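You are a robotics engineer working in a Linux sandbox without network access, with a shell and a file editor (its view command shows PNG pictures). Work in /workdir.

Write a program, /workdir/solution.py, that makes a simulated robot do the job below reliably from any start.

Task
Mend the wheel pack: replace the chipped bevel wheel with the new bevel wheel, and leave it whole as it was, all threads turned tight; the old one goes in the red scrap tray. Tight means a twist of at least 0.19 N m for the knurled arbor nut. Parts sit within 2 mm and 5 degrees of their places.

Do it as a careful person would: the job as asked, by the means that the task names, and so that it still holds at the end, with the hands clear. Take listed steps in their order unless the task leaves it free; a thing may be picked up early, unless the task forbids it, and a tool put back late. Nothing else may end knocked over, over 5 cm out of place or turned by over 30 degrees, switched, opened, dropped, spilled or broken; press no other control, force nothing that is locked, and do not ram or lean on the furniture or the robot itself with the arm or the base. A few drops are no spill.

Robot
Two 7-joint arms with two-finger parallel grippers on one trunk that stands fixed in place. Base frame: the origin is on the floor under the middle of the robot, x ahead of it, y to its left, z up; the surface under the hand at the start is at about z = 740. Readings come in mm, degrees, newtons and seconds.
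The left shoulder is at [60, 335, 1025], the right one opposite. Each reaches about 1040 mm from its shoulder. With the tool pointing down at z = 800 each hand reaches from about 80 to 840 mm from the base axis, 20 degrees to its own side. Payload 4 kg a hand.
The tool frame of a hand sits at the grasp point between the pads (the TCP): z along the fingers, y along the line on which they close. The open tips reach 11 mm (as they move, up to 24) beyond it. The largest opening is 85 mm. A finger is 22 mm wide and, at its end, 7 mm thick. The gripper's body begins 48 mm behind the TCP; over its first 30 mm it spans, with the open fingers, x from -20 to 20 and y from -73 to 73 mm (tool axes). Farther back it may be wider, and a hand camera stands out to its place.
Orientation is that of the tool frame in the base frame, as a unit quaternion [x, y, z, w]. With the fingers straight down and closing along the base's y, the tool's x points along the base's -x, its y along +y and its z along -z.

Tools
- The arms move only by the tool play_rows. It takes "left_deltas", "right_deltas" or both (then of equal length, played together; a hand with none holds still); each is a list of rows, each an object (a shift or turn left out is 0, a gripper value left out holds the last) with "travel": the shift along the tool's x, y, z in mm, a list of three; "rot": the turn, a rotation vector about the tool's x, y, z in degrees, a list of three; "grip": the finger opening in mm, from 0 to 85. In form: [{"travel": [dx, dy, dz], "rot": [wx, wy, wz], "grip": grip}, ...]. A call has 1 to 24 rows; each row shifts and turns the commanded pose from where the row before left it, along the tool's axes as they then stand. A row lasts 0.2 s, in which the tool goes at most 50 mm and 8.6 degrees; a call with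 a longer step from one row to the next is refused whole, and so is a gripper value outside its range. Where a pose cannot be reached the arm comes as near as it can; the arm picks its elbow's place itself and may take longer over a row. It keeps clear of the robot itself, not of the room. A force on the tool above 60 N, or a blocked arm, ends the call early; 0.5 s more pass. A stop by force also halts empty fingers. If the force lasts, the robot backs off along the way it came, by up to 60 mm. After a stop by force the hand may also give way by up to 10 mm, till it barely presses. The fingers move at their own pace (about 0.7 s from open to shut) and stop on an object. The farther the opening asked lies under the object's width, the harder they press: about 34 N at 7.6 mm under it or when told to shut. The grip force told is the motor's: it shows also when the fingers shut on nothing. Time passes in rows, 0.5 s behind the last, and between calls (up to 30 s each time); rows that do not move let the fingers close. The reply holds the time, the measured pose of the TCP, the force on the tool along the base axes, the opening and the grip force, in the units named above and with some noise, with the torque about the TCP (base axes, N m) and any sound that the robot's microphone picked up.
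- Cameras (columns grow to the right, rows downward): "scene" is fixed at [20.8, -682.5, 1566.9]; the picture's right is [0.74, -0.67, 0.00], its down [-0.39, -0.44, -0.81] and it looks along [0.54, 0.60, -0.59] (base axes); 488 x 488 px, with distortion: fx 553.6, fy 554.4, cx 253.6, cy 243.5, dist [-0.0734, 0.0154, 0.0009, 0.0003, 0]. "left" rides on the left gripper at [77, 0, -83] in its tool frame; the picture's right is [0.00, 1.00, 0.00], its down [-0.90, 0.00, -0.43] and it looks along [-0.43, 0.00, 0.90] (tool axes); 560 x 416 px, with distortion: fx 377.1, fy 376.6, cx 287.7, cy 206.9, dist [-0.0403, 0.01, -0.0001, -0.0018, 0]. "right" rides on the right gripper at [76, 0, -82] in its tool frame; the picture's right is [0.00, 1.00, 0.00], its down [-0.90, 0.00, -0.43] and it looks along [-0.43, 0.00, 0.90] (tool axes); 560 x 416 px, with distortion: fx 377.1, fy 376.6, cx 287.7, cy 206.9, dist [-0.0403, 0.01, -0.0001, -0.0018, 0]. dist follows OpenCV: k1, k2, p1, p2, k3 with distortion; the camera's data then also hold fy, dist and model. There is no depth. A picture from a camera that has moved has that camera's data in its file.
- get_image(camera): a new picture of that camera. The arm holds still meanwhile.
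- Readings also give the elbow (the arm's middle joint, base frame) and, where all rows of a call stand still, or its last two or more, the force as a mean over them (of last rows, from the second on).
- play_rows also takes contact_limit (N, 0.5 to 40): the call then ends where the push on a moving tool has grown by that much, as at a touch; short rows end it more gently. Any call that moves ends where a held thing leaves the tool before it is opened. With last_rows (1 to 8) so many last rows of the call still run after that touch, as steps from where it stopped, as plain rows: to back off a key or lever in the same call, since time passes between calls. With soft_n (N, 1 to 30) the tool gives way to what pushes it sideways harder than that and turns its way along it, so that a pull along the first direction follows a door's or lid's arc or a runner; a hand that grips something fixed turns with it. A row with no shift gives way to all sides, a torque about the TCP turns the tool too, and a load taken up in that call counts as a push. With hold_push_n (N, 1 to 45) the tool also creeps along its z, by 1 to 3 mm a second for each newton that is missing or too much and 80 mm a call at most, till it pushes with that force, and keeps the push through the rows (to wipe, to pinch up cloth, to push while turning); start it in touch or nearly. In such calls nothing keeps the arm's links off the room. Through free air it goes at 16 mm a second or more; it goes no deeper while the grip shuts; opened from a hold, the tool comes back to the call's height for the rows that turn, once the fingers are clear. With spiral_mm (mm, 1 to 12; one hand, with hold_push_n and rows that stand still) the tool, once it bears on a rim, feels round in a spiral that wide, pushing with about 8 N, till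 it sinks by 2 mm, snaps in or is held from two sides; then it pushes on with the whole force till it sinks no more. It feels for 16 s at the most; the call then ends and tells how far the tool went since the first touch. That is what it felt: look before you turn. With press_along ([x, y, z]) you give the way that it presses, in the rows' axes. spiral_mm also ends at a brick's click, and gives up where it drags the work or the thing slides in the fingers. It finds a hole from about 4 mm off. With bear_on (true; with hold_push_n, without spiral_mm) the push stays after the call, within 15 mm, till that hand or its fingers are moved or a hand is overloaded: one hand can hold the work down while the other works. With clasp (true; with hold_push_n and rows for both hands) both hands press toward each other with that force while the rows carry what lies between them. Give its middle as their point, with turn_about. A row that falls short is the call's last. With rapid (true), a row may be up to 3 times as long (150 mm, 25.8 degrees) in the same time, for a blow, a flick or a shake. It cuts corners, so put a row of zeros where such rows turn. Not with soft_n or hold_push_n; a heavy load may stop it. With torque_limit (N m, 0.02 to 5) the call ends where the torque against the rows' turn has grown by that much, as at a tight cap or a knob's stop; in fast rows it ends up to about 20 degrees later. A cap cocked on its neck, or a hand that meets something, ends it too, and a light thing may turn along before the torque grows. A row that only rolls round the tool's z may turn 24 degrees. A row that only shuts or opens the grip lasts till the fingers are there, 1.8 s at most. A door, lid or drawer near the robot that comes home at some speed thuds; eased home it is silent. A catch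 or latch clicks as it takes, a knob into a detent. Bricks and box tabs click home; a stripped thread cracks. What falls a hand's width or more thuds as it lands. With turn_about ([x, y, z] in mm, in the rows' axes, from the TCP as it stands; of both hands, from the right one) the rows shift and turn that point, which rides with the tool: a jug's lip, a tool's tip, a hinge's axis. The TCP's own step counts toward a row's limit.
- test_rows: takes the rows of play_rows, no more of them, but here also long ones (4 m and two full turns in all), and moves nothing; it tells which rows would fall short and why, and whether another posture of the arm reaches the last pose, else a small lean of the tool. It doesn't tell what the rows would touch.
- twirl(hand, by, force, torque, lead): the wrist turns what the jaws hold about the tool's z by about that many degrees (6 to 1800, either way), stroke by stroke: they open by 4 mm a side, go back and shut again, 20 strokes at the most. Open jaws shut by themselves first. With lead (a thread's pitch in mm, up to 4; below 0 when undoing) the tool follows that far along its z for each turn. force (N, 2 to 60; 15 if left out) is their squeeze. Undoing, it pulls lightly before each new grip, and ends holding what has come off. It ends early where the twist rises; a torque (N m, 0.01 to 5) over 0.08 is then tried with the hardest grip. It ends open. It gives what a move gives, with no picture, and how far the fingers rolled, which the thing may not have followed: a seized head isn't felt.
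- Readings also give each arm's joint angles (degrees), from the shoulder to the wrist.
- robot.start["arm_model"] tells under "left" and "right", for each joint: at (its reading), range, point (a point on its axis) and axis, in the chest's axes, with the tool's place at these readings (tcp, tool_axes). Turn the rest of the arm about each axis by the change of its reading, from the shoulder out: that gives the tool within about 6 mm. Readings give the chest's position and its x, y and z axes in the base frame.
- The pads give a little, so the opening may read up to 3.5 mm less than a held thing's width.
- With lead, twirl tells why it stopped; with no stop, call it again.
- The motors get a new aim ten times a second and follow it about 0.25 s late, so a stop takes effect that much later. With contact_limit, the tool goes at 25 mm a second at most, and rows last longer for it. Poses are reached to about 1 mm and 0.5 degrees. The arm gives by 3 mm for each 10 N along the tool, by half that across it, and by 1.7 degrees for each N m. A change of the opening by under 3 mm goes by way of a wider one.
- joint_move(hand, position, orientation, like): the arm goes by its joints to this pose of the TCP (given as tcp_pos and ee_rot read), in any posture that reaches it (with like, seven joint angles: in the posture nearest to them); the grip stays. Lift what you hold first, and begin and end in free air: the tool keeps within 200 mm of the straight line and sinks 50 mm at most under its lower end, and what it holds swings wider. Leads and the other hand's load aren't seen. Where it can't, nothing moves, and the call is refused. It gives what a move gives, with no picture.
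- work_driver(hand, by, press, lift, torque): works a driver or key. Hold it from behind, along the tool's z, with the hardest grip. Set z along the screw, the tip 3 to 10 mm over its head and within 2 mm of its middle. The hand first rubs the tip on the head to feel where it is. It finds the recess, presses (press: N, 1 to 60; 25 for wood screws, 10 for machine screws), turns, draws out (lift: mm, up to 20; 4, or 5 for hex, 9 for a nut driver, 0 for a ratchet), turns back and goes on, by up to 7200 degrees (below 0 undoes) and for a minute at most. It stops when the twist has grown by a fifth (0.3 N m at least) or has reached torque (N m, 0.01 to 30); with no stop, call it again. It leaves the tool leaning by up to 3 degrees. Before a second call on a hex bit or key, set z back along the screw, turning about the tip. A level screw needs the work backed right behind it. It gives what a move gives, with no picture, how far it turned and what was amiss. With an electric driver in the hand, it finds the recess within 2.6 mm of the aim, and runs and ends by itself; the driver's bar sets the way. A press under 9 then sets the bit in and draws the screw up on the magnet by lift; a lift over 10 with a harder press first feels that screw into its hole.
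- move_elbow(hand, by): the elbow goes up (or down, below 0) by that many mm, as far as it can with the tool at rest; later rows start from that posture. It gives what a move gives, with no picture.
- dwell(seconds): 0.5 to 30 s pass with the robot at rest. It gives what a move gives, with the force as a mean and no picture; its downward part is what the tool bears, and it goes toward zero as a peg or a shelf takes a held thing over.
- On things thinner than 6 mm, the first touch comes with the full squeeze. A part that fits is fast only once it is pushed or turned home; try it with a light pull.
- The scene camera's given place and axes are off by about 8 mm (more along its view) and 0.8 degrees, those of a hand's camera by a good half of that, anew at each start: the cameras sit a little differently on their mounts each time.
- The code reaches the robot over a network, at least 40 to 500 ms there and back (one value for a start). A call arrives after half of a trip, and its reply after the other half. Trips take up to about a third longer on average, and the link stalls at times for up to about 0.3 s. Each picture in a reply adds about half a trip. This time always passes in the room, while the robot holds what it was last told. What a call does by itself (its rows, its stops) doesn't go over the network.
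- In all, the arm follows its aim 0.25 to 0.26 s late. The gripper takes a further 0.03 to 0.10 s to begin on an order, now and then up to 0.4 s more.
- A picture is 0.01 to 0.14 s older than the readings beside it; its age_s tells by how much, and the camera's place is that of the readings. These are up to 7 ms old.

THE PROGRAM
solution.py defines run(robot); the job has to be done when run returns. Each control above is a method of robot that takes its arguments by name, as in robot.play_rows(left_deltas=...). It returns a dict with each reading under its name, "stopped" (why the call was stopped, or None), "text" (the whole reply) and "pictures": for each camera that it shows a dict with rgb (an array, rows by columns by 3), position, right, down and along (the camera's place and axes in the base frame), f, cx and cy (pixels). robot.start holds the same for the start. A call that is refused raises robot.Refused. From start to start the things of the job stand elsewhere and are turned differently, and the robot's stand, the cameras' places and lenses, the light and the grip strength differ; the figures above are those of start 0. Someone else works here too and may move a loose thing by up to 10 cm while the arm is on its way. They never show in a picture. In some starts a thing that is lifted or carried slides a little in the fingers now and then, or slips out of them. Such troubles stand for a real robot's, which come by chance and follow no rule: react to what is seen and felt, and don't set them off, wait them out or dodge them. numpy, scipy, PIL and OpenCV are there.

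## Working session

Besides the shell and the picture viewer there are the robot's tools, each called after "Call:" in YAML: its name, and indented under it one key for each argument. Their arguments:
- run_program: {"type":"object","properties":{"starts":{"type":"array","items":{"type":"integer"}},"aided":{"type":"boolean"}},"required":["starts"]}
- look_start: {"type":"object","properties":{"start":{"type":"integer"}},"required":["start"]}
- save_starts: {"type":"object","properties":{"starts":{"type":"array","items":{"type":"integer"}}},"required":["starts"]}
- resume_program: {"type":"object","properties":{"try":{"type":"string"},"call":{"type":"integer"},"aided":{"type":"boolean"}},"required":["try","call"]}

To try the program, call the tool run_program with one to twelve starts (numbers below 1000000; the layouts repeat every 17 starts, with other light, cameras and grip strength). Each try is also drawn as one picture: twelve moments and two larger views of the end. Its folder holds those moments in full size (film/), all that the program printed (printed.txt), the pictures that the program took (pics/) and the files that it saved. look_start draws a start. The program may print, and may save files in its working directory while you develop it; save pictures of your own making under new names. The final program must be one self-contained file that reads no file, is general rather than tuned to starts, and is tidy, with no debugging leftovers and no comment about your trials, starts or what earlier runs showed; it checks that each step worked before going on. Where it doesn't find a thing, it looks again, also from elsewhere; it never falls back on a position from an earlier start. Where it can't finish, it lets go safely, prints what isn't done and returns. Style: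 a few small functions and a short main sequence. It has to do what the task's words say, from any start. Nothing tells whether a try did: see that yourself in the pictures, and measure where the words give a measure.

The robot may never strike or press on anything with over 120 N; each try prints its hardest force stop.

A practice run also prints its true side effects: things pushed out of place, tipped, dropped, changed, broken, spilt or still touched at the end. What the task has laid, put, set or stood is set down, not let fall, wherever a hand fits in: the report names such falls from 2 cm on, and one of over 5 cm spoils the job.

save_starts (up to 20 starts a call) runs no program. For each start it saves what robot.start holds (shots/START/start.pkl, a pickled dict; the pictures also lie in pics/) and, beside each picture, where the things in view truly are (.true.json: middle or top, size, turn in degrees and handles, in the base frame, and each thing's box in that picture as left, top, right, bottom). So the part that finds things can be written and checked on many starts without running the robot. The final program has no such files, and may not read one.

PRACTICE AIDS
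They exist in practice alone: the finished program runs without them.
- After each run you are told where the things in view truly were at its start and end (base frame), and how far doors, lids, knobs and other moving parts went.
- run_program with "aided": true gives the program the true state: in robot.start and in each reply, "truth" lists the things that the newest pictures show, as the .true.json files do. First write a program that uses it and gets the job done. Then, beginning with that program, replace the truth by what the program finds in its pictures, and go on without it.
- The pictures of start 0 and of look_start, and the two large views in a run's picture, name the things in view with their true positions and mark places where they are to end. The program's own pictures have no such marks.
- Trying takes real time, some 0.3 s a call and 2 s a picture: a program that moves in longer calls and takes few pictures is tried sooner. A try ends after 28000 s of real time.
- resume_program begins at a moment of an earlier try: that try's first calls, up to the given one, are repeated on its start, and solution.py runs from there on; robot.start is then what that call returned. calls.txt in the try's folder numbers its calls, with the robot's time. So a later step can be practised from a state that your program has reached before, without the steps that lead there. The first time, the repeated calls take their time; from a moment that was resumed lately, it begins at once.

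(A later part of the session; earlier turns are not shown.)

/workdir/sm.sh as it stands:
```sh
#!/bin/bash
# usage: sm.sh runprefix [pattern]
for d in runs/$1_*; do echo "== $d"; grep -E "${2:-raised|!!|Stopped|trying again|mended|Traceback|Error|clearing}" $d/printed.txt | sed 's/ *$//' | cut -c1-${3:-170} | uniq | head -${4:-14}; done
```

Call:
run_program:
  starts: [15,22,19,30,4,11]
  aided: true

```text
start 15: the program ran to its end; ended at 210 s after 101 calls; force stops 0; side effects: none; picture: runs/015_start15/film.png
truly, at the start (base frame, mm): flute wheel middle [555.0, 28.0, 804.0], turned -90.0 degrees; bevel wheel middle [473.0, 167.0, 750.0], turned 123.0 degrees; middle spacer middle [555.0, 28.0, 854.0], turned -90.0 degrees; cup wheel middle [555.0, 28.0, 876.0], turned -90.0 degrees; long spacer middle [555.0, 28.0, 886.0], turned -90.0 degrees; knurled arbor nut middle [555.0, 28.0, 911.0], turned -90.0 degrees; chipped bevel wheel middle [555.0, 28.0, 836.0], turned -90.0 degrees; red scrap tray inside top [504.0, -246.0, 744.0], turned 85.0 degrees; red scrap tray middle [504.0, -246.0, 754.0], turned -95.0 degrees
truly, at the end (base frame, mm): flute wheel middle [555.0, 28.0, 804.0], turned -90.0 degrees; bevel wheel middle [473.0, 167.0, 750.0], turned 123.0 degrees; middle spacer middle [555.0, 28.0, 854.0], turned -90.0 degrees; cup wheel middle [555.0, 28.0, 876.0], turned -90.0 degrees; long spacer middle [555.0, 28.0, 886.0], turned -90.0 degrees; knurled arbor nut middle [403.0, 11.0, 748.0], turned -109.0 degrees; chipped bevel wheel middle [555.0, 28.0, 836.0], turned -90.0 degrees; red scrap tray inside top [504.0, -246.0, 744.0], turned 85.0 degrees; red scrap tray middle [504.0, -246.0, 754.0], turned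 -95.0 degrees; leaflet middle [814.0, 59.0, 873.0], turned -74.0 degrees

start 22: the program ran to its end; ended at 220 s after 100 calls; force stops 0; side effects: wp nut on the floor; picture: runs/015_start22/film.png
truly, at the start (base frame, mm): flute wheel middle [655.0, -122.0, 804.0], turned -90.0 degrees; bevel wheel middle [583.0, 208.0, 750.0], turned -73.0 degrees; middle spacer middle [655.0, -122.0, 854.0], turned -90.0 degrees; cup wheel middle [655.0, -122.0, 876.0], turned -90.0 degrees; long spacer middle [655.0, -122.0, 886.0], turned -90.0 degrees; knurled arbor nut middle [655.0, -122.0, 911.0], turned -90.0 degrees; chipped bevel wheel middle [655.0, -122.0, 836.0], turned -90.0 degrees; red scrap tray inside top [650.0, -354.0, 744.0], turned 65.0 degrees
truly, at the end (base frame, mm): flute wheel middle [655.0, -122.0, 804.0], turned -90.0 degrees; bevel wheel middle [583.0, 208.0, 750.0], turned -73.0 degrees; middle spacer middle [655.0, -122.0, 854.0], turned -90.0 degrees; cup wheel middle [655.0, -122.0, 876.0], turned -90.0 degrees; long spacer middle [655.0, -122.0, 886.0], turned -89.0 degrees; chipped bevel wheel middle [655.0, -122.0, 836.0], turned -90.0 degrees; red scrap tray inside top [650.0, -354.0, 744.0], turned 65.0 degrees; red scrap tray middle [650.0, -354.0, 754.0], turned -115.0 degrees

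start 19: the program ran to its end; ended at 247 s after 99 calls; force stops 0; side effects: none; picture: runs/015_start19/film.png
truly, at the start (base frame, mm): flute wheel middle [555.0, 78.0, 804.0], turned -90.0 degrees; bevel wheel middle [632.0, 208.0, 750.0], turned -174.0 degrees; middle spacer middle [555.0, 78.0, 854.0], turned -90.0 degrees; cup wheel middle [555.0, 78.0, 876.0], turned -90.0 degrees; long spacer middle [555.0, 78.0, 886.0], turned -90.0 degrees; knurled arbor nut middle [555.0, 78.0, 911.0], turned -90.0 degrees; chipped bevel wheel middle [555.0, 78.0, 836.0], turned -90.0 degrees; red scrap tray inside top [485.0, -112.0, 744.0], turned 99.0 degrees; red scrap tray middle [485.0, -112.0, 754.0], turned -81.0 degrees
truly, at the end (base frame, mm): flute wheel middle [555.0, 78.0, 804.0], turned -90.0 degrees; bevel wheel middle [632.0, 208.0, 750.0], turned -174.0 degrees; middle spacer middle [555.0, 78.0, 854.0], turned -90.0 degrees; cup wheel middle [555.0, 78.0, 876.0], turned -90.0 degrees; long spacer middle [555.0, 78.0, 886.0], turned -90.0 degrees; knurled arbor nut middle [457.0, 39.0, 748.0], turned -39.0 degrees; chipped bevel wheel middle [555.0, 78.0, 836.0], turned -90.0 degrees; red scrap tray inside top [485.0, -112.0, 744.0], turned 99.0 degrees; red scrap tray middle [485.0, -112.0, 754.0], turned -81.0 degrees

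start 30: the program ran to its end; ended at 227 s after 102 calls; force stops 0; side effects: none; picture: runs/015_start30/film.png
truly, at the start (base frame, mm): flute wheel middle [555.0, 28.0, 804.0], turned -90.0 degrees; bevel wheel middle [511.0, 180.0, 750.0], turned -106.0 degrees; middle spacer middle [555.0, 28.0, 854.0], turned -90.0 degrees; cup wheel middle [555.0, 28.0, 876.0], turned -90.0 degrees; long spacer middle [555.0, 28.0, 886.0], turned -90.0 degrees; knurled arbor nut middle [555.0, 28.0, 911.0], turned -90.0 degrees; chipped bevel wheel middle [555.0, 28.0, 836.0], turned -90.0 degrees; red scrap tray inside top [477.0, -182.0, 744.0], turned 103.0 degrees; red scrap tray middle [477.0, -182.0, 754.0], turned -77.0 degrees
truly, at the end (base frame, mm): flute wheel middle [555.0, 28.0, 804.0], turned -90.0 degrees; bevel wheel middle [511.0, 180.0, 750.0], turned -106.0 degrees; middle spacer middle [555.0, 28.0, 854.0], turned -90.0 degrees; cup wheel middle [555.0, 28.0, 876.0], turned -90.0 degrees; long spacer middle [555.0, 28.0, 886.0], turned -90.0 degrees; knurled arbor nut middle [477.0, 18.0, 748.0], turned -160.0 degrees; chipped bevel wheel middle [555.0, 28.0, 836.0], turned -90.0 degrees; red scrap tray inside top [477.0, -182.0, 744.0], turned 103.0 degrees; red scrap tray middle [477.0, -182.0, 754.0], turned -77.0 degrees; leaflet middle [812.0, 134.0, 873.0], turned -91.0 degrees

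start 4: the program ran to its end; ended at 221 s after 99 calls; force stops 0; side effects: none; picture: runs/015_start4/film.png
truly, at the start (base frame, mm): flute wheel middle [655.0, -22.0, 804.0], turned -90.0 degrees; bevel wheel middle [487.0, 76.0, 750.0], turned -118.0 degrees; middle spacer middle [655.0, -22.0, 854.0], turned -90.0 degrees; cup wheel middle [655.0, -22.0, 876.0], turned -90.0 degrees; long spacer middle [655.0, -22.0, 886.0], turned -90.0 degrees; knurled arbor nut middle [655.0, -22.0, 911.0], turned -90.0 degrees; chipped bevel wheel middle [655.0, -22.0, 836.0], turned -90.0 degrees; red scrap tray inside top [632.0, -359.0, 744.0], turned 103.0 degrees; red scrap tray middle [632.0, -359.0, 754.0], turned -77.0 degrees
truly, at the end (base frame, mm): flute wheel middle [655.0, -22.0, 804.0], turned -90.0 degrees; bevel wheel middle [487.0, 76.0, 750.0], turned -118.0 degrees; middle spacer middle [655.0, -22.0, 854.0], turned -90.0 degrees; cup wheel middle [655.0, -21.0, 876.0], turned -90.0 degrees; long spacer middle [655.0, -22.0, 886.0], turned -88.0 degrees; knurled arbor nut middle [592.0, -56.0, 757.0], turned -29.0 degrees; chipped bevel wheel middle [655.0, -22.0, 836.0], turned -90.0 degrees; red scrap tray inside top [632.0, -359.0, 744.0], turned 103.0 degrees; red scrap tray middle [632.0, -359.0, 754.0], turned -77.0 degrees

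start 11: the program ran to its end; ended at 223 s after 99 calls; force stops 0; side effects: none; picture: runs/015_start11/film.png
truly, at the start (base frame, mm): flute wheel middle [555.0, -22.0, 804.0], turned -90.0 degrees; bevel wheel middle [700.0, 219.0, 750.0], turned -153.0 degrees; middle spacer middle [555.0, -22.0, 854.0], turned -90.0 degrees; cup wheel middle [555.0, -22.0, 876.0], turned -90.0 degrees; long spacer middle [555.0, -22.0, 886.0], turned -90.0 degrees; knurled arbor nut middle [555.0, -22.0, 911.0], turned -90.0 degrees; chipped bevel wheel middle [555.0, -22.0, 836.0], turned -90.0 degrees; red scrap tray inside top [510.0, -252.0, 744.0], turned 61.0 degrees; red scrap tray middle [510.0, -252.0, 754.0], turned -119.0 degrees
truly, at the end (base frame, mm): flute wheel middle [555.0, -22.0, 804.0], turned -90.0 degrees; bevel wheel middle [700.0, 219.0, 750.0], turned -153.0 degrees; middle spacer middle [555.0, -22.0, 854.0], turned -90.0 degrees; cup wheel middle [555.0, -22.0, 876.0], turned -90.0 degrees; long spacer middle [555.0, -22.0, 886.0], turned -90.0 degrees; knurled arbor nut middle [334.0, -155.0, 748.0], turned -29.0 degrees; chipped bevel wheel middle [555.0, -22.0, 836.0], turned -90.0 degrees; red scrap tray inside top [510.0, -252.0, 744.0], turned 61.0 degrees; red scrap tray middle [510.0, -252.0, 754.0], turned -119.0 degrees
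```

```bash
cd /workdir; ./sm.sh 015 "DROP|raised|!!|Stopped|trying|Error|spots" 200 6; tail -n 20 runs/015_start4/printed.txt | sed 's/ *$//' | tail -12
```

```text
== runs/015_start11
86 spots [[395.0, -62.0], [395.0, 38.0], [395.0, -162.0], [305.0, -12.0], [305.0, 88.0], [475.0, 118.0], [305.0, -112.0]]
214 DROP arbor nut [416.4 -57.2 990.7] from arbor 143.19127026751576
216 !! ['lay_on_bench:arbor'] ['heard: thud']
216 raised in lay_on_bench:arbor Lost('the arbor nut slipped out of the fingers')
the arbor nut slipped out of the fingers; trying again
    laid = {part: transfer(near, part, None, lay_on_bench, spots) for part in (NUT, LONG, CUP, MID)}
== runs/015_start15
79 spots [[395.0, -12.0], [385.0, 88.0], [525.0, 278.0], [295.0, 28.0], [445.0, 338.0], [425.0, 238.0], [585.0, 198.0]]
203 DROP arbor nut [419.9  -7.6 991.2] from arbor 139.71521331816527
206 !! ['lay_on_bench:arbor'] ['heard: thud']
207 raised in lay_on_bench:arbor Lost('the arbor nut slipped out of the fingers')
the arbor nut slipped out of the fingers; trying again
    laid = {part: transfer(near, part, None, lay_on_bench, spots) for part in (NUT, LONG, CUP, MID)}
== runs/015_start19
92 spots [[395.0, 38.0], [515.0, 238.0], [405.0, 148.0], [455.0, 318.0], [295.0, 28.0], [525.0, 398.0], [415.0, 408.0]]
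236 DROP arbor nut [519.5  68.7 990.3] from arbor 36.8713204193202
238 !! ['lay_on_bench:arbor'] ['heard: thud']
242 raised in lay_on_bench:arbor Lost('the arbor nut slipped out of the fingers')
the arbor nut slipped out of the fingers; trying again
    laid = {part: transfer(near, part, None, lay_on_bench, spots) for part in (NUT, LONG, CUP, MID)}
== runs/015_start22
80 spots [[495.0, -162.0], [505.0, -52.0], [535.0, -262.0], [415.0, -102.0], [435.0, -242.0], [415.0, -2.0], [475.0, -342.0]]
209 DROP arbor nut [ 611.3 -132.4  991.1] from arbor 44.625094898336656
211 !! ['lay_on_bench:arbor'] ['heard: thud, thud, thud']
213 raised in lay_on_bench:arbor Lost('the arbor nut slipped out of the fingers')
the arbor nut slipped out of the fingers; trying again
    laid = {part: transfer(near, part, None, lay_on_bench, spots) for part in (NUT, LONG, CUP, MID)}
== runs/015_start30
84 spots [[395.0, -12.0], [405.0, 98.0], [315.0, 48.0], [525.0, 298.0], [275.0, -42.0], [425.0, 268.0], [445.0, 358.0]]
218 DROP arbor nut [477.9   7.8 991.4] from arbor 79.48234775834405
221 !! ['lay_on_bench:arbor'] ['heard: thud']
224 raised in lay_on_bench:arbor Lost('the arbor nut slipped out of the fingers')
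the arbor nut slipped out of the fingers; trying again
    laid = {part: transfer(near, part, None, lay_on_bench, spots) for part in (NUT, LONG, CUP, MID)}
== runs/015_start4
80 spots [[615.0, -182.0], [495.0, -62.0], [515.0, -162.0], [405.0, -12.0], [415.0, -122.0], [495.0, -262.0], [475.0, -362.0]]
210 DROP arbor nut [648.  -44.8 990. ] from arbor 23.93474231108391
213 !! ['lay_on_bench:arbor'] ['heard: thud']
217 raised in lay_on_bench:arbor Lost('the arbor nut slipped out of the fingers')
the arbor nut slipped out of the fingers; trying again
    laid = {part: transfer(near, part, None, lay_on_bench, spots) for part in (NUT, LONG, CUP, MID)}
    poses.append((bands, lambda place: self.fit_lying(thing, place)[:2]))
                                       ~~~~~~~~~~~~~~^^^^^^^^^^^^^^
  File "solution.py", line 763, in _fl2
    r = _fl(self, part, place); _p('  lying', part.name, r, _TRUE.get(_NAMES.get(part.name, part.name))); return r
  File "solution.py", line 187, in fit_lying
    return max((self.fit(part, place, 7, lying=a) + (a,) for a in range(0, 360, 10)), key=lambda f: f[1])
  File "solution.py", line 187, in <genexpr>
    return max((self.fit(part, place, 7, lying=a) + (a,) for a in range(0, 360, 10)), key=lambda f: f[1])
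                ~~~~~~~~~~~~~~~~~~~~~~~~~~~~~~~~~~^~~~~~
TypeError: unsupported operand type(s) for +: 'NoneType' and 'tuple'
```

```bash
cd /workdir && cat core.py
```

```text
"""Replace the chipped bevel wheel of the wheel pack with the new one.

Lengths are in mm, angles in degrees. A thing's place is its foot: the middle of its underside.
"""
from collections import namedtuple

import cv2
import numpy as np
from scipy.optimize import least_squares
from scipy.spatial.transform import Rotation as Rot

UP = np.array([0., 0., 1.])
FLAT = np.array([1., 1., 0.])
BENCH = 740.
ARBOR_TOP = BENCH + 176
TRAVEL = BENCH + 250            # height of the TCP at which hand and load clear everything
PITCH = 1.4                     # of the nut's thread
THREAD = 6.                     # how far the nut rises before it comes free
STROKE = 132                    # turn of the wrist per grip on the nut
TIGHT = 0.35                    # N m; leaves a margin over the 0.19 asked for

# Colours as boxes in (log R/G, log B/G, log brightness), relative to the bench.
COLOURS = {
    'bench': ((-.08, -.07, -1.0), (.07, .09, .6)),
    'steel': ((.06, -.28, -.9), (.26, -.04, 2.)),
    'black': ((.02, -.28, -3.), (.28, .02, -.1)),
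    'brown': ((.02, -.5, -3.), (.5, .02, -.3)),
    'blue': ((-1., .17, -2.), (.08, 1., 1.)),
    'green': ((-.4, -.8, -2.), (.02, -.22, 1.)),
    'orange': ((.28, -1., -2.), (.9, -.36, 1.)),
    'red': ((.45, -.34, -2.), (1.5, .15, 1.)),
}

# bands: (colour, radius, height) of rings that tell a thing from others.
# edges: (radius, height) of its circular edges.
# width: where it is gripped. tilt: of the tool then. tip: height of the finger tips over its foot.
# aside: of its axis from the middle of the tips. seat: height of its foot on the arbor.
Thing = namedtuple('Thing', 'name bands edges height width tilt tip aside seat', defaults=[None] * 7)
PACK = Thing('wheel pack', (('steel', 16, 178.5), ('green', 35.5, 150), ('bench', 125, 0)),
             ((21.3, 178.5), (10.6, 178.2), (37.5, 150), (33.4, 150), (30.6, 143.5)))
TRAY = Thing('red scrap tray', (('red', 58, 0), ('red', 67, 20), ('bench', 105, 15)))
NUT = Thing('arbor nut', (('steel', 13.5, 16), ('steel', 19, 16), ('bench', 30, 8)),
            ((21.25, 15.9), (10.55, 15.7), (21.35, .3)), 16, 43, 0, 3, 0, BENCH + 162.5)
LONG = Thing('long spacer', (('black', 13.3, 32), ('bench', 22, 20), ('bench', 34, 16)),
             ((15.85, 31.9), (10.6, 31.8), (15.85, .2)), 32, 32, 0, 15, 0, BENCH + 130)
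CUP = Thing('cup wheel', (('steel', 17, 8), ('green', 35.5, 28), ('bench', 48, 20)),
            ((37.5, 28), (33.4, 28), (30.6, 21.5), (23.4, 8), (10.6, 7.5)), 28, 75, 0, 12, 0, BENCH + 122)
MID = Thing('middle spacer', (('blue', 13.8, 16), ('bench', 28, 8)),
            ((16.75, 15.8), (10.45, 15.6), (16.75, .3)), 16, 34, 0, 3, 0, BENCH + 106)
NEW = Thing('new bevel wheel', (('steel', 30, 8), ('orange', 40.3, 6), ('bench', 55, 0)),
            ((43.7, 2), (35.9, 8), (10.8, 20)), 20, 46, 35, 11, -8, BENCH + 86)
OLD = NEW._replace(name='chipped bevel wheel', bands=(('steel', 17, 20), ('steel', 31, 8), ('brown', 40.3, 6)))
ROLLERS = (NUT, LONG, MID)      # these can come to lie on their sides

# The hand and wrist as balls in the tool frame: x, y, z, radius.
BALLS = np.array([[0, 0, 0, 35], [0, 45, -45, 30], [0, -45, -45, 30], [85, 0, -90, 28], [0, 0, -110, 60],
                  [0, 0, -180, 60], [70, 0, -150, 50], [0, 0, -250, 55], [0, 0, -310, 60]], float)


class Trouble(Exception):
    """A step did not work."""


class OutOfReach(Trouble):
    """The arm did not get where it was sent."""


class Lost(Trouble):
    """The part has to be fetched again."""


class Missed(Lost):
    """The part was not where the fingers went for it."""


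def ring(radius, height=0., n=48):
    a = (np.arange(n) + .5) * 2 * np.pi / n
    return np.c_[radius * np.cos(a), radius * np.sin(a), np.full(n, height)]


def grid(middle, half, step):
    k = np.arange(-half, half + 1e-6, step)
    return middle + np.array(np.meshgrid(k, k, [0])).reshape(3, -1).T


def apart(a, b):
    """Horizontal distance."""
    return np.linalg.norm((a - b) * FLAT, axis=-1)


def unit(vectors):
    return vectors / np.maximum(np.linalg.norm(vectors, axis=-1, keepdims=True), 1e-9)


def along(heading):
    return np.array([np.cos(np.radians(heading)), np.sin(np.radians(heading)), 0])


def wrap(angle):
    return (angle + 180) % 360 - 180


def attitude(heading, tilt, roll=0.):
    """Fingers down, the camera toward `heading`, the tips leaning that way by `tilt`."""
    return Rot.from_euler('ZYX', [heading, -tilt, 180 + roll], degrees=True)


def corrected(picture, fix):
    """Place and axes of a camera that sits shifted by fix[:3] and turned by fix[3:] on its mount."""
    axes = np.array([picture['right'], picture['down'], picture['along']], float)
    return picture['position'] + fix[:3] @ axes, Rot.from_rotvec(-fix[3:], degrees=True).as_matrix() @ axes


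def outline(thing, eye, lying=None):
    """Points on the edges that show from `eye`, and the directions across them, about the thing's place.

    The thing stands upright, or lies with its axis toward the heading `lying`.
    """
    turn, shift = Rot.identity(), np.zeros(3)
    if lying is not None:
        turn = Rot.from_euler('ZY', [lying, 90], degrees=True)
        shift = UP * thing.width / 2 - along(lying) * thing.height / 2
    eye = turn.inv().apply(eye - shift)
    points = np.vstack([ring(r, z) for r, z in thing.edges])
    points = points[(points[:, 2] > 1) | (np.sum(points * FLAT * (eye - points), axis=1) > 0)]
    tangents = np.cross(UP, points)
    if lying is not None:
        side = unit(np.cross(UP, eye)) * thing.width / 2
        flanks = [s * side + UP * z for s in (-1, 1) for z in np.arange(1, thing.height, 1.5)]
        points, tangents = np.vstack([points, flanks]), np.vstack([tangents, [UP] * len(flanks)])
    return turn.apply(points) + shift, turn.apply(unit(np.cross(tangents, points - eye)))


class View:
    """A picture that is read at points of the base frame."""

    def __init__(self, picture, fix):
        self.picture = picture
        self.place, self.axes = corrected(picture, fix)
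        self.rgb = cv2.GaussianBlur(picture['rgb'].astype(np.float32), (0, 0), .8)
        r, g, b = np.log(self.rgb + 4).transpose(2, 0, 1)
        tone = np.dstack([r - g, b - g, (r + g + b) / 3])
        bluish = tone[(b - r > .13) & (b - r < .42)]
        self.tone = tone - (np.median(bluish, axis=0) if len(bluish) else 0)

    def sample(self, image, points):
        p = self.picture
        k1, k2, p1, p2, k3 = p['dist']
        x, y, z = np.moveaxis((points - self.place) @ self.axes.T, -1, 0)
        x, y = (np.clip(c / np.maximum(z, 1), -2, 2) for c in (x, y))
        r = x * x + y * y
        u = (x * k + 2 * p1 * x * y + p2 * (r + 2 * x * x)) * p['f'] + p['cx']
        v = (y * k + 2 * p2 * x * y + p1 * (r + 2 * y * y)) * p['fy'] + p['cy']
        return cv2.remap(image, u.astype(np.float32), v.astype(np.float32), cv2.INTER_LINEAR, borderValue=np.nan)

    def share(self, colour, places, points):
        """For each place, the share of `points` around it that show the colour."""
        mask = cv2.inRange(self.tone, *COLOURS[colour]).astype(np.float32) / 255
        return np.nan_to_num(self.sample(mask, np.atleast_2d(places)[:, None] + points)).mean(1)

    def likeness(self, bands, feet):
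        return np.prod([self.share(colour, feet, ring(r, z, 32)) for colour, r, z in bands], axis=0)

    def fit(self, thing, foot, span, depth=0, lying=None):
        """Lay the thing's edges on the picture's; gives its place and how well they fit (0 to 1)."""
        points, across = outline(thing, self.place - foot, lying)

        def contrast(feet, gap):
            a, b = (self.sample(self.rgb, feet[:, None] + (points + s * across)) for s in (gap, -gap))
            c = np.nan_to_num(np.linalg.norm(a - b, axis=2))
            return np.mean(c / (c + 15), axis=1)

        ray = foot + points.mean(0) * UP - self.place
        pixel = np.linalg.norm(ray) / self.picture['f']
        step = 1.5 * pixel
        n, m = int(span / step) + 1, int(np.ceil(depth / step / 4))
        for gap in (1.4 * pixel, .9 * pixel, .9 * pixel):
            feet = np.vstack([grid(foot + unit(ray) * 4 * step * k, n * step, step) for k in range(-m, m + 1)])
            scores = np.concatenate([contrast(f, gap) for f in np.array_split(feet, len(feet) // 3000 + 1)])
            foot = feet[scores.argmax()]
            step, n, m = step / 3, 4, 4 * (depth > 0)
        return foot, scores.max()

    def fit_lying(self, part, place):
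        """As fit, for a part on its side; also gives the heading of its axis."""
        return max((self.fit(part, place, 7, lying=a) + (a,) for a in range(0, 360, 10)), key=lambda f: f[1])

    def find(self, thing):
        """The thing's place on the bench, or None: colours propose places, edges decide."""
        feet = grid(self.place * FLAT + UP * BENCH, 420, 3)
        feet = feet[~np.isnan(self.sample(self.rgb, feet.reshape(281, -1, 3))[..., 0].ravel())]
        poses = [(thing.bands, lambda foot: self.fit(thing, foot, 7, 12 * (thing is PACK)))]
        if thing in ROLLERS:
            bands = (thing.bands[0][0], 5, thing.width), ('bench', thing.width / 2 + 11, thing.width / 2)
            poses.append((bands, lambda place: self.fit_lying(thing, place)[:2]))
        best, most = None, .34
        for bands, fit in poses:
            scores = np.concatenate([self.likeness(bands, f) for f in np.array_split(feet, 4)])
            if thing is TRAY:
                return feet[scores >= .9 * scores.max()].mean(0) if scores.max() > .4 else None
            for _ in range(4):
                guess = feet[scores.argmax()]
                if scores.max() > most:
                    foot, quality = fit(guess)
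                    merit = quality * self.likeness(bands, foot)[0]
                    if merit > most:
                        best, most = foot * FLAT + UP * BENCH, merit
                scores[apart(feet, guess) < 12] = 0
        return best

    def confirm(self, part, foot):
        """The part's exact foot if it stands within a few mm of `foot`, else None."""
        exact, quality = self.fit(part, foot, 7)
        own = [band for band in part.bands if band[0] != 'bench']
        return exact if quality > .4 and self.likeness(own, exact)[0] > .3 else None


class Hand:
    """One arm with its gripper and camera. Moves start from the measured pose."""

    def __init__(self, robot, side):
        self.robot, self.side = robot, side
        self.sign = 1 if side == 'left' else -1
        self.shoulder = np.array([60., 335 * self.sign, 1025])
        self.home = self.shoulder + [390, 15 * self.sign, 65]
        self.fix = np.zeros(6)                      # how the camera sits on its mount
        self.arbor = np.array([600., 0, BENCH])     # the pack's foot: where to look first, then as seen
        self.held = None
        self.read(robot.start)

    def read(self, reply):
        self.pos = np.array(reply[self.side + '_tcp_pos'], float)
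        heading, pitch, roll = Rot.from_quat(reply[self.side + '_ee_rot']).as_euler('ZYX', degrees=True)
        self.heading = self.bearing(self.pos) + wrap(heading - self.bearing(self.pos))
        self.tilt, self.roll = -pitch, wrap(roll - 180)
        self.opening = reply[self.side + '_opening']
        self.twist = abs(reply[self.side + '_ft_torque'][2])

    def bearing(self, point):
        x, y, _ = point - self.shoulder
        return np.degrees(np.arctan2(y, x))

    def play(self, rows, **limits):
        """Play rows; tells whether one of the limits ended them."""
        for i in range(0, len(rows), 24):
            reply = self.robot.play_rows(**{self.side + '_deltas': rows[i:i + 24]}, **limits)
            self.read(reply)
            if self.held and (self.opening < self.held.width - 6 or 'left the tool' in (reply['stopped'] or '')):
                part, self.held = self.held, None
                raise Lost(f'the {part.name} slipped out of the fingers')
            if reply['stopped']:
                if not limits:
                    raise Trouble(f'the {self.side} arm was stopped: {reply["stopped"]}')
                return True
        return False

    def go(self, goal, heading=None, tilt=None, step=45., grip=None, **limits):
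        """Move the TCP along a straight line; tells whether it touched something on the way."""
        start = np.r_[self.pos, self.heading, self.tilt, self.roll]
        end = np.r_[goal, start[3:]] if heading is None else np.r_[goal, heading, tilt, 0]
        n = int(max(np.linalg.norm((end - start)[:3]) / step, np.linalg.norm((end - start)[3:]) / 8.3)) + 1
        way = np.linspace(start, end, n + 1)
        turns = [attitude(*pose[3:]) for pose in way]
        rows = [{'travel': turns[k].inv().apply(way[k + 1, :3] - way[k, :3]).tolist(),
                 'rot': (turns[k].inv() * turns[k + 1]).as_rotvec(degrees=True).tolist()} for k in range(n)]
        if grip is not None:
            rows[0]['grip'] = float(grip)
        touched = self.play(rows, **limits)
        if not touched and (np.linalg.norm(self.pos - goal) > 12 or abs(self.tilt - end[4]) > 5):
            raise OutOfReach(f'the {self.side} hand does not reach {np.round(goal)}')
        return touched

    def settle(self, goal, heading, tilt, within=.5):
        self.go(goal, heading, tilt, step=30)
        for _ in range(4):
            if apart(self.pos, goal) < within and abs(self.pos[2] - goal[2]) < 2 * within:
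                break
            self.go(self.pos + .65 * (goal - self.pos), heading, tilt)

    def rise(self, height=TRAVEL, step=30., **limits):
        return self.pos[2] < height - 2 and self.go(self.pos * FLAT + UP * height, step=step, **limits)

    def rest(self):
        self.rise()
        self.go(self.home, 0, 0)

    def unfold(self):
        """Go to the rest pose, with the elbow up and the joints in the middle of their ranges."""
        self.rise(self.home[2])
        try:
            self.read(self.robot.joint_move(hand=self.side, position=self.home.tolist(), like=[0, 12, 0, 80, 0, 88, 0],
                                            orientation=attitude(0, 0).as_quat().tolist()))
        except self.robot.Refused:
            self.rest()

    def open(self, width):
        self.held = None
        self.play([{'grip': float(width)}])

    def close_on(self, part):
        self.play([{'grip': part.width - 15.}])
        if not -5 < self.opening - part.width < 2.5:
            raise Missed(f'the fingers missed the {part.name}')
        self.held = part

    def look(self):
        return View(self.robot.get_image(camera=self.side)['pictures'][self.side], self.fix)

    def room(self, tcp, heading, tilt):
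        """How comfortable a pose is: mm to spare from the pack and within the arm's good reach."""
        balls = tcp + attitude(heading, tilt).apply(BALLS[:, :3])
        gaps = np.hypot(np.maximum(apart(balls, self.arbor) - 55, 0), np.maximum(balls[:, 2] - ARBOR_TOP, 0))
< truncated lines 315-351 >
...ef calibrate(hand, guess):
    """Find the arbor, and with it how the camera sits, by looking at the pack from several sides."""
    for spread in (60, 45, 75):
        hand.fix = np.zeros(6)
        foot, _ = search(hand, PACK, guess)
        view = hand.look_down(foot, 400)
        sightings = [sighting(view, view.fit(PACK, foot, 16, 16)[0])]
        least = 0 if foot[1] * hand.sign > -15 else 35
        for turn, tilt in ((-spread, least), (0, 35), (spread, least)):
            hand.fix, foot, _ = reconcile(sightings)
            heading = hand.bearing(foot) + turn
            hand.go(foot + UP * 228 - along(heading) * tilt / 3, heading, tilt)
            view = hand.look()
            sightings.append(sighting(view, view.fit(PACK, foot, 9, 12)[0]))
        hand.fix, hand.arbor, misfit = reconcile(sightings)
        if misfit < 2:
            return
    raise Trouble(f'the {hand.side} camera\'s views of the pack do not agree')


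def sighting(view, foot):
    """A picture and where its camera saw the top of the pack, in the camera's own axes."""
    return view.picture, view.axes @ (foot + UP * 165 - view.place)


def reconcile(sightings):
    """The camera's correction and the pack's foot that explain all sightings, and the misfit."""
    def errors(x):
        result = [x[:6] / [4, 4, 6, .4, .4, .4]]
        for picture, seen in sightings:
            place, axes = corrected(picture, x[:6])
            point = axes @ (np.r_[x[6:], BENCH + 165] - place)
            result += [(point[:2] / point[2] - seen[:2] / seen[2]) / .0015, [(point[2] / seen[2] - 1) / .006]]
        return np.concatenate(result)
    best = least_squares(errors, np.r_[np.zeros(6), sightings[0][0]['position'][:2]])
    return best.x[:6], np.r_[best.x[6:], BENCH], np.sqrt(np.mean(best.fun[6:] ** 2))


def free_spots(hand):
    """Places on the bare bench, before the pack and well apart, where this hand can lay parts; the best first."""
    middle = hand.arbor + [-110, 90 * hand.sign, 0]
    view = hand.look_down(middle, 490)
    places = grid(middle, 260, 10)
    bare = np.min([view.share('bench', places, ring(r)) for r in (10, 30, 50, 70)], axis=0)
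    out, gap = apart(places, hand.shoulder), apart(places, hand.arbor)
    excess = np.array([380 - out, out - 620, 165 - gap, places[:, 0] - hand.arbor[0] + 30])
    cost = gap + 1000 * (1 - bare) + 5 * np.maximum(excess, 0).sum(0)
    spots = []
    for _ in range(7):
        spots.append(places[cost.argmin()])
        cost += 15 * np.maximum(100 - apart(places, spots[-1]), 0)
    return spots


def hold(part):
    """Where the part's foot lies in the tool frame when it is held as planned."""
    tips = np.sqrt(57.15 ** 2 - (part.width / 2 - 5.46) ** 2) - 32.53
    return np.array([part.aside, 0, tips]) - attitude(0, part.tilt).inv().apply(UP * part.tip)


def tcp_for(part, foot, heading, in_hand=None):
    return foot - attitude(heading, part.tilt).apply(hold(part) if in_hand is None else in_hand)


def wide(part):
    """The opening with which the fingers come and go; the long spacer is reached inside the cup wheel."""
    return part.width + 9 if part is LONG else min(part.width + 18, 85)


def best_heading(hand, part, foot, view=None):
    """The most comfortable heading for a part on the bench, with room for the fingers if a view tells that."""
    def merit(heading):
        room = hand.room(tcp_for(part, foot, heading), heading, part.tilt)
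        if view is None or part.tilt:
            return room
        sides = [along(heading + 90) * s * (part.width / 2 + d) for s in (-1, 1) for d in (16, 28)]
        return room + 60 * view.share('bench', foot + sides, ring(8, 8, 8)).mean()
    return max(hand.headings(foot), key=merit)


def measure_hold(hand, part):
    """Where the held part's foot really lies in the tool frame."""
    turn = attitude(hand.heading, hand.tilt, hand.roll)
    foot, quality = hand.look().fit(part, hand.pos + turn.apply(hold(part)) - UP * 3, 11, 10)
    return turn.inv().apply(foot - hand.pos) * [1, 0, 1] if quality > .35 else hold(part)


def stand_up(hand, part, place, lying):
    """Grip a part that lies on its side, tip it a quarter turn and set it down; gives its new place."""
    tipped = part._replace(tilt=60, tip=9, aside=-4)

    def tcp(heading):
        foot = place + UP * part.width / 2 - along(heading) * part.height / 2
        return foot - attitude(heading, tipped.tilt - 90).apply(hold(tipped))
    spot = free_spots(hand)[0]
    bearing = hand.bearing(place)
    ways = [bearing + wrap(lying + half - bearing) for half in (0, 180)]
    heading = max(ways, key=lambda h: hand.room(tcp(h), h, tipped.tilt - 90) - 999 * (abs(h - bearing) > 140))
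    hand.go(tcp(heading) * FLAT + UP * TRAVEL, heading, 0, grip=part.width + 24)
    hand.go(tcp(heading) + UP * 110, heading, 0)
    hand.settle(tcp(heading) + UP * 35, heading, tipped.tilt - 90, within=1)
    hand.go(tcp(heading), step=4, contact_limit=5)
    hand.close_on(part)
    hand.go(hand.pos + UP * 110)
    hand.go(hand.pos + UP * 110, heading, 0)
    reach_over(hand, tipped, spot, best_heading(hand, tipped, spot))
    set_down(hand, tipped, spot)
    return spot


def approach(hand, part, foot, heading):
    """Bring the open fingers around a part; gives None then, or where to look for it anew."""
    reach_over(hand, part, foot, heading, wide(part))
    for height, allowed in ((45, 8), (part.height - part.tip + 4, 2)):
        hand.settle(tcp_for(part, foot, heading) + UP * height, heading, part.tilt, within=height / 30)
        view = hand.look()
        seen = view.confirm(part, foot)
        if seen is None and part in ROLLERS:
            place, quality, lying = view.fit_lying(part, foot)
            if quality > .34:
                return stand_up(hand, part, place, lying)
        if seen is None or apart(seen, foot) > allowed:
            return foot
        foot = seen
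    tcp = tcp_for(part, foot, heading)
    hand.go(tcp, step=4, contact_limit=6)
    return foot if hand.pos[2] > tcp[2] + 2.5 else None


def take_from_bench(hand, part, guess):
    """Find a part on the bench, grip it and lift it."""
    for _ in range(6):
        foot, view = search(hand, part, guess)
        guess = approach(hand, part, foot, best_heading(hand, part, foot, view))
        if guess is None:
            hand.close_on(part)
            return hand.rise()
    raise Trouble(f'the {part.name} could not be gripped')


def reach_over(hand, part, foot, heading, grip=None):
    """Travel, high above everything, till the tool is over the place where it holds a part at `foot`."""
    hand.rise()
    hand.go(tcp_for(part, foot, heading) * FLAT + UP * TRAVEL, heading, part.tilt, step=35, grip=grip)


def on_arbor(hand, height):
    return hand.arbor * FLAT + UP * height


def reach_onto_arbor(hand, part, heading):
    """Bring the open fingers around the topmost part of the pack; gives the TCP's place."""
    tcp = tcp_for(part, on_arbor(hand, part.seat), heading)
    reach_over(hand, part, hand.arbor, heading, wide(part))
    hand.settle(tcp + UP * 22, heading, part.tilt)
    hand.go(tcp, step=4, contact_limit=6)
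    if hand.pos[2] > tcp[2] + 4:
        raise Missed(f'the fingers met something over the {part.name}')
    return tcp


def take_from_arbor(hand, part):
    """Grip the topmost part of the pack and draw it off the arbor."""
    if part is NUT:
        return unscrew(hand)
    tcp = reach_onto_arbor(hand, part, hand.bearing(hand.arbor))
    hand.close_on(part)
    for _ in range(4):
        if not hand.rise(tcp[2] + ARBOR_TOP + 16 - part.seat, step=5, contact_limit=15):
            return hand.rise()
    raise Trouble(f'the {part.name} is stuck on the arbor')


def set_down(hand, part, foot):
    """Lower the held part till it stands, let go and withdraw."""
    tcp = tcp_for(part, foot, hand.heading)
    hand.go(tcp + UP * 45, step=30)
    hand.go(tcp - UP * 8, step=4, contact_limit=4)
    if hand.pos[2] > tcp[2] + 15:
        raise Trouble(f'something is in the way of the {part.name}')
    hand.open(wide(part))
    hand.rise()


def lay_on_bench(hand, part, spots):
    """Set the held part down on the first spot that is seen to be bare, and give that spot."""
    while spots:
        spot = spots.pop(0)
        reach_over(hand, part, spot, best_heading(hand, part, spot))
        if hand.look().share('bench', spot, np.vstack([ring(r) for r in (10, 25, 40)]))[0] > .75:
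            set_down(hand, part, spot)
            return spot
    raise Trouble(f'there is no room on the bench for the {part.name}')


def lay_in_tray(hand, part, tray):
    """Set the held wheel down in the tray, once the tray's floor shows around it."""
    for _ in range(4):
        reach_over(hand, part, tray, best_heading(hand, part, tray))
        hand.go(tcp_for(part, tray, hand.heading) + UP * 50, step=30)
        rim = ring(60, 4)
        if hand.look().share('red', tray, rim[rim @ along(hand.heading) > 40])[0] > .8:
            return set_down(hand, part, tray + UP * 4)
        tray, _ = search(hand, TRAY, tray)
    raise Trouble('the tray does not stay in its place')


def thread_on(hand, part, heading):
    """Feed the held part's bore over the arbor's end; gives the TCP's height where it entered."""
    top = on_arbor(hand, ARBOR_TOP)
    reach_over(hand, part, top, heading)
    for ahead, aside in ((0, 0), (0, 0), (2.5, 0), (-2.5, 0), (0, 2), (0, -2), (5, 0), (-5, 0)):
        hand.go(tcp_for(part, top + UP * 20, heading), heading, part.tilt, step=20)
        tcp = tcp_for(part, top, heading, measure_hold(hand, part))
        hand.settle(tcp + UP * 5 + along(heading) * ahead + along(heading + 90) * aside, heading, part.tilt)
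        hand.go(hand.pos - UP * 18, step=2, contact_limit=6)
        if hand.pos[2] < tcp[2] - 4.5:
            return tcp[2]
    raise Trouble(f'the {part.name} does not go on the arbor')


def put_on_arbor(hand, part):
    """Slide the held part down the arbor to its seat, let go and withdraw."""
    seated = thread_on(hand, part, hand.bearing(hand.arbor)) - ARBOR_TOP + part.seat
    for limit in (5, 6, 8, 10):
        hand.go(hand.pos * FLAT + UP * (seated - 8), step=5, contact_limit=limit)
        if hand.pos[2] < seated + 2.5:
            hand.open(wide(part))
            return hand.rise(step=20)
    raise Trouble(f'the {part.name} does not slide down to its seat')


def roll(angle):
    """Rows that turn the tool about its own axis, following the nut's thread."""
    n = int(np.ceil(abs(angle) / 12))
    return [{'rot': [0, 0, angle / n], 'travel': [0, 0, PITCH * angle / 360 / n]}] * n


def regrip_nut(hand, heading, strokes):
    """Take a new grip on the nut where it stands so many strokes above its seat."""
    foot = on_arbor(hand, NUT.seat + np.clip(strokes * PITCH * STROKE / 360, 0, THREAD))
    hand.open(NUT.width + 10)
    hand.settle(tcp_for(NUT, foot, heading), heading, 0, within=1.2)
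    hand.close_on(NUT)


def unscrew(hand):
    """Turn the nut, stroke by stroke, until a light pull lifts it off."""
    heading = hand.bearing(hand.arbor) - STROKE / 2
    reach_onto_arbor(hand, NUT, heading)
    for stroke in range(24):
        regrip_nut(hand, heading, stroke)
        hand.play(roll(-STROKE))
        if not hand.go(hand.pos + UP * 12, step=2, contact_limit=6):
            return hand.rise()
    raise Trouble('the nut does not come off')


def screw_on(hand, nut):
    """Put the held nut on the arbor, run it down, see that it is on its seat and turn it tight."""
    heading = hand.bearing(hand.arbor) + STROKE / 2
    thread_on(hand, nut, heading)
    for stroke in range(24):
        regrip_nut(hand, heading, THREAD / PITCH * 360 / STROKE - stroke)
        if stroke < 2:
            hand.go(hand.pos - UP * 6, step=1, contact_limit=3)
        if hand.play(roll(STROKE), torque_limit=.15):
            seen, _ = hand.look().fit(nut, on_arbor(hand, nut.seat), 7)
            if apart(seen, hand.arbor) > 1.8:
                break
            for _ in range(12):
                hand.play(roll(2) + [{}, {}])
                if hand.twist > TIGHT:
                    hand.open(wide(nut))
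                    return hand.rise()
    hand.open(wide(nut))
    raise Lost('the nut does not run down to its seat')


def transfer(hand, part, source, deliver, *args):
    """Fetch a part from the arbor (source None) or the bench and deliver it; go after it if it is lost."""
    for _ in range(6):
        try:
            if not hand.held:
                take_from_arbor(hand, part) if source is None else take_from_bench(hand, part, source)
            return deliver(hand, part, *args)
        except OutOfReach as trouble:
            print(f'{trouble}; trying again')
            hand.unfold()
        except Lost as loss:
            print(f'{loss}; trying again')
            over_arbor = apart(hand.pos, hand.arbor) < 25 and not isinstance(loss, Missed)
            source = None if over_arbor else hand.pos * FLAT + UP * BENCH
            hand.open(wide(part))
            hand.rise()
    raise Trouble(f'the {part.name} keeps getting lost')


def mend(left, right, to_do):
    for hand in (left, right):
        hand.unfold()
    calibrate(left, left.arbor)
    wheel, _ = search(left, NEW, left.arbor + [-80, 170, 0])
    left.rest()
    calibrate(right, left.arbor)
    tray, _ = search(right, TRAY, right.arbor + [0, -250, 0])
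    right.rest()
    near = left if left.arbor[1] > 0 else right
    spots = free_spots(near)
    laid = {part: transfer(near, part, None, lay_on_bench, spots) for part in (NUT, LONG, CUP, MID)}
    near.rest()
    transfer(right, OLD, None, lay_in_tray, tray)
    right.rest()
    to_do.pop(0)
    transfer(left, NEW, wheel, put_on_arbor)
    left.rest()
    to_do.pop(0)
    for part in (MID, CUP, LONG):
        transfer(near, part, laid[part], put_on_arbor)
    transfer(near, NUT, laid[NUT], screw_on)
    near.rest()


def let_go(hand):
    """Leave what the hand holds on the arbor or on the bench, and clear away."""
    part = hand.held
    try:
        if part and apart(hand.pos, hand.arbor) < 25 and hand.pos[2] < tcp_for(part, UP * ARBOR_TOP, 0)[2] - 4:
            hand.go(tcp_for(part, on_arbor(hand, part.seat), hand.heading), step=4, contact_limit=4)
            hand.open(wide(part))
        elif part:
            spot = free_spots(hand)[0]
            reach_over(hand, part, spot, best_heading(hand, part, spot))
            set_down(hand, part, spot)
        hand.rest()
    except Trouble as trouble:
        print(f'while clearing away, {trouble}')


def run(robot):
    left, right = Hand(robot, 'left'), Hand(robot, 'right')
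    to_do = ['chipped wheel into the tray', 'new wheel onto the arbor', 'pack whole and nut tight']
    try:
        mend(left, right, to_do)
        print('The wheel pack is mended.')
    except (Trouble, robot.Refused) as trouble:
        print(f'Stopped: {trouble}. Not done: {", ".join(to_do)}.')
        for hand in (left, right):
            let_go(hand)
```

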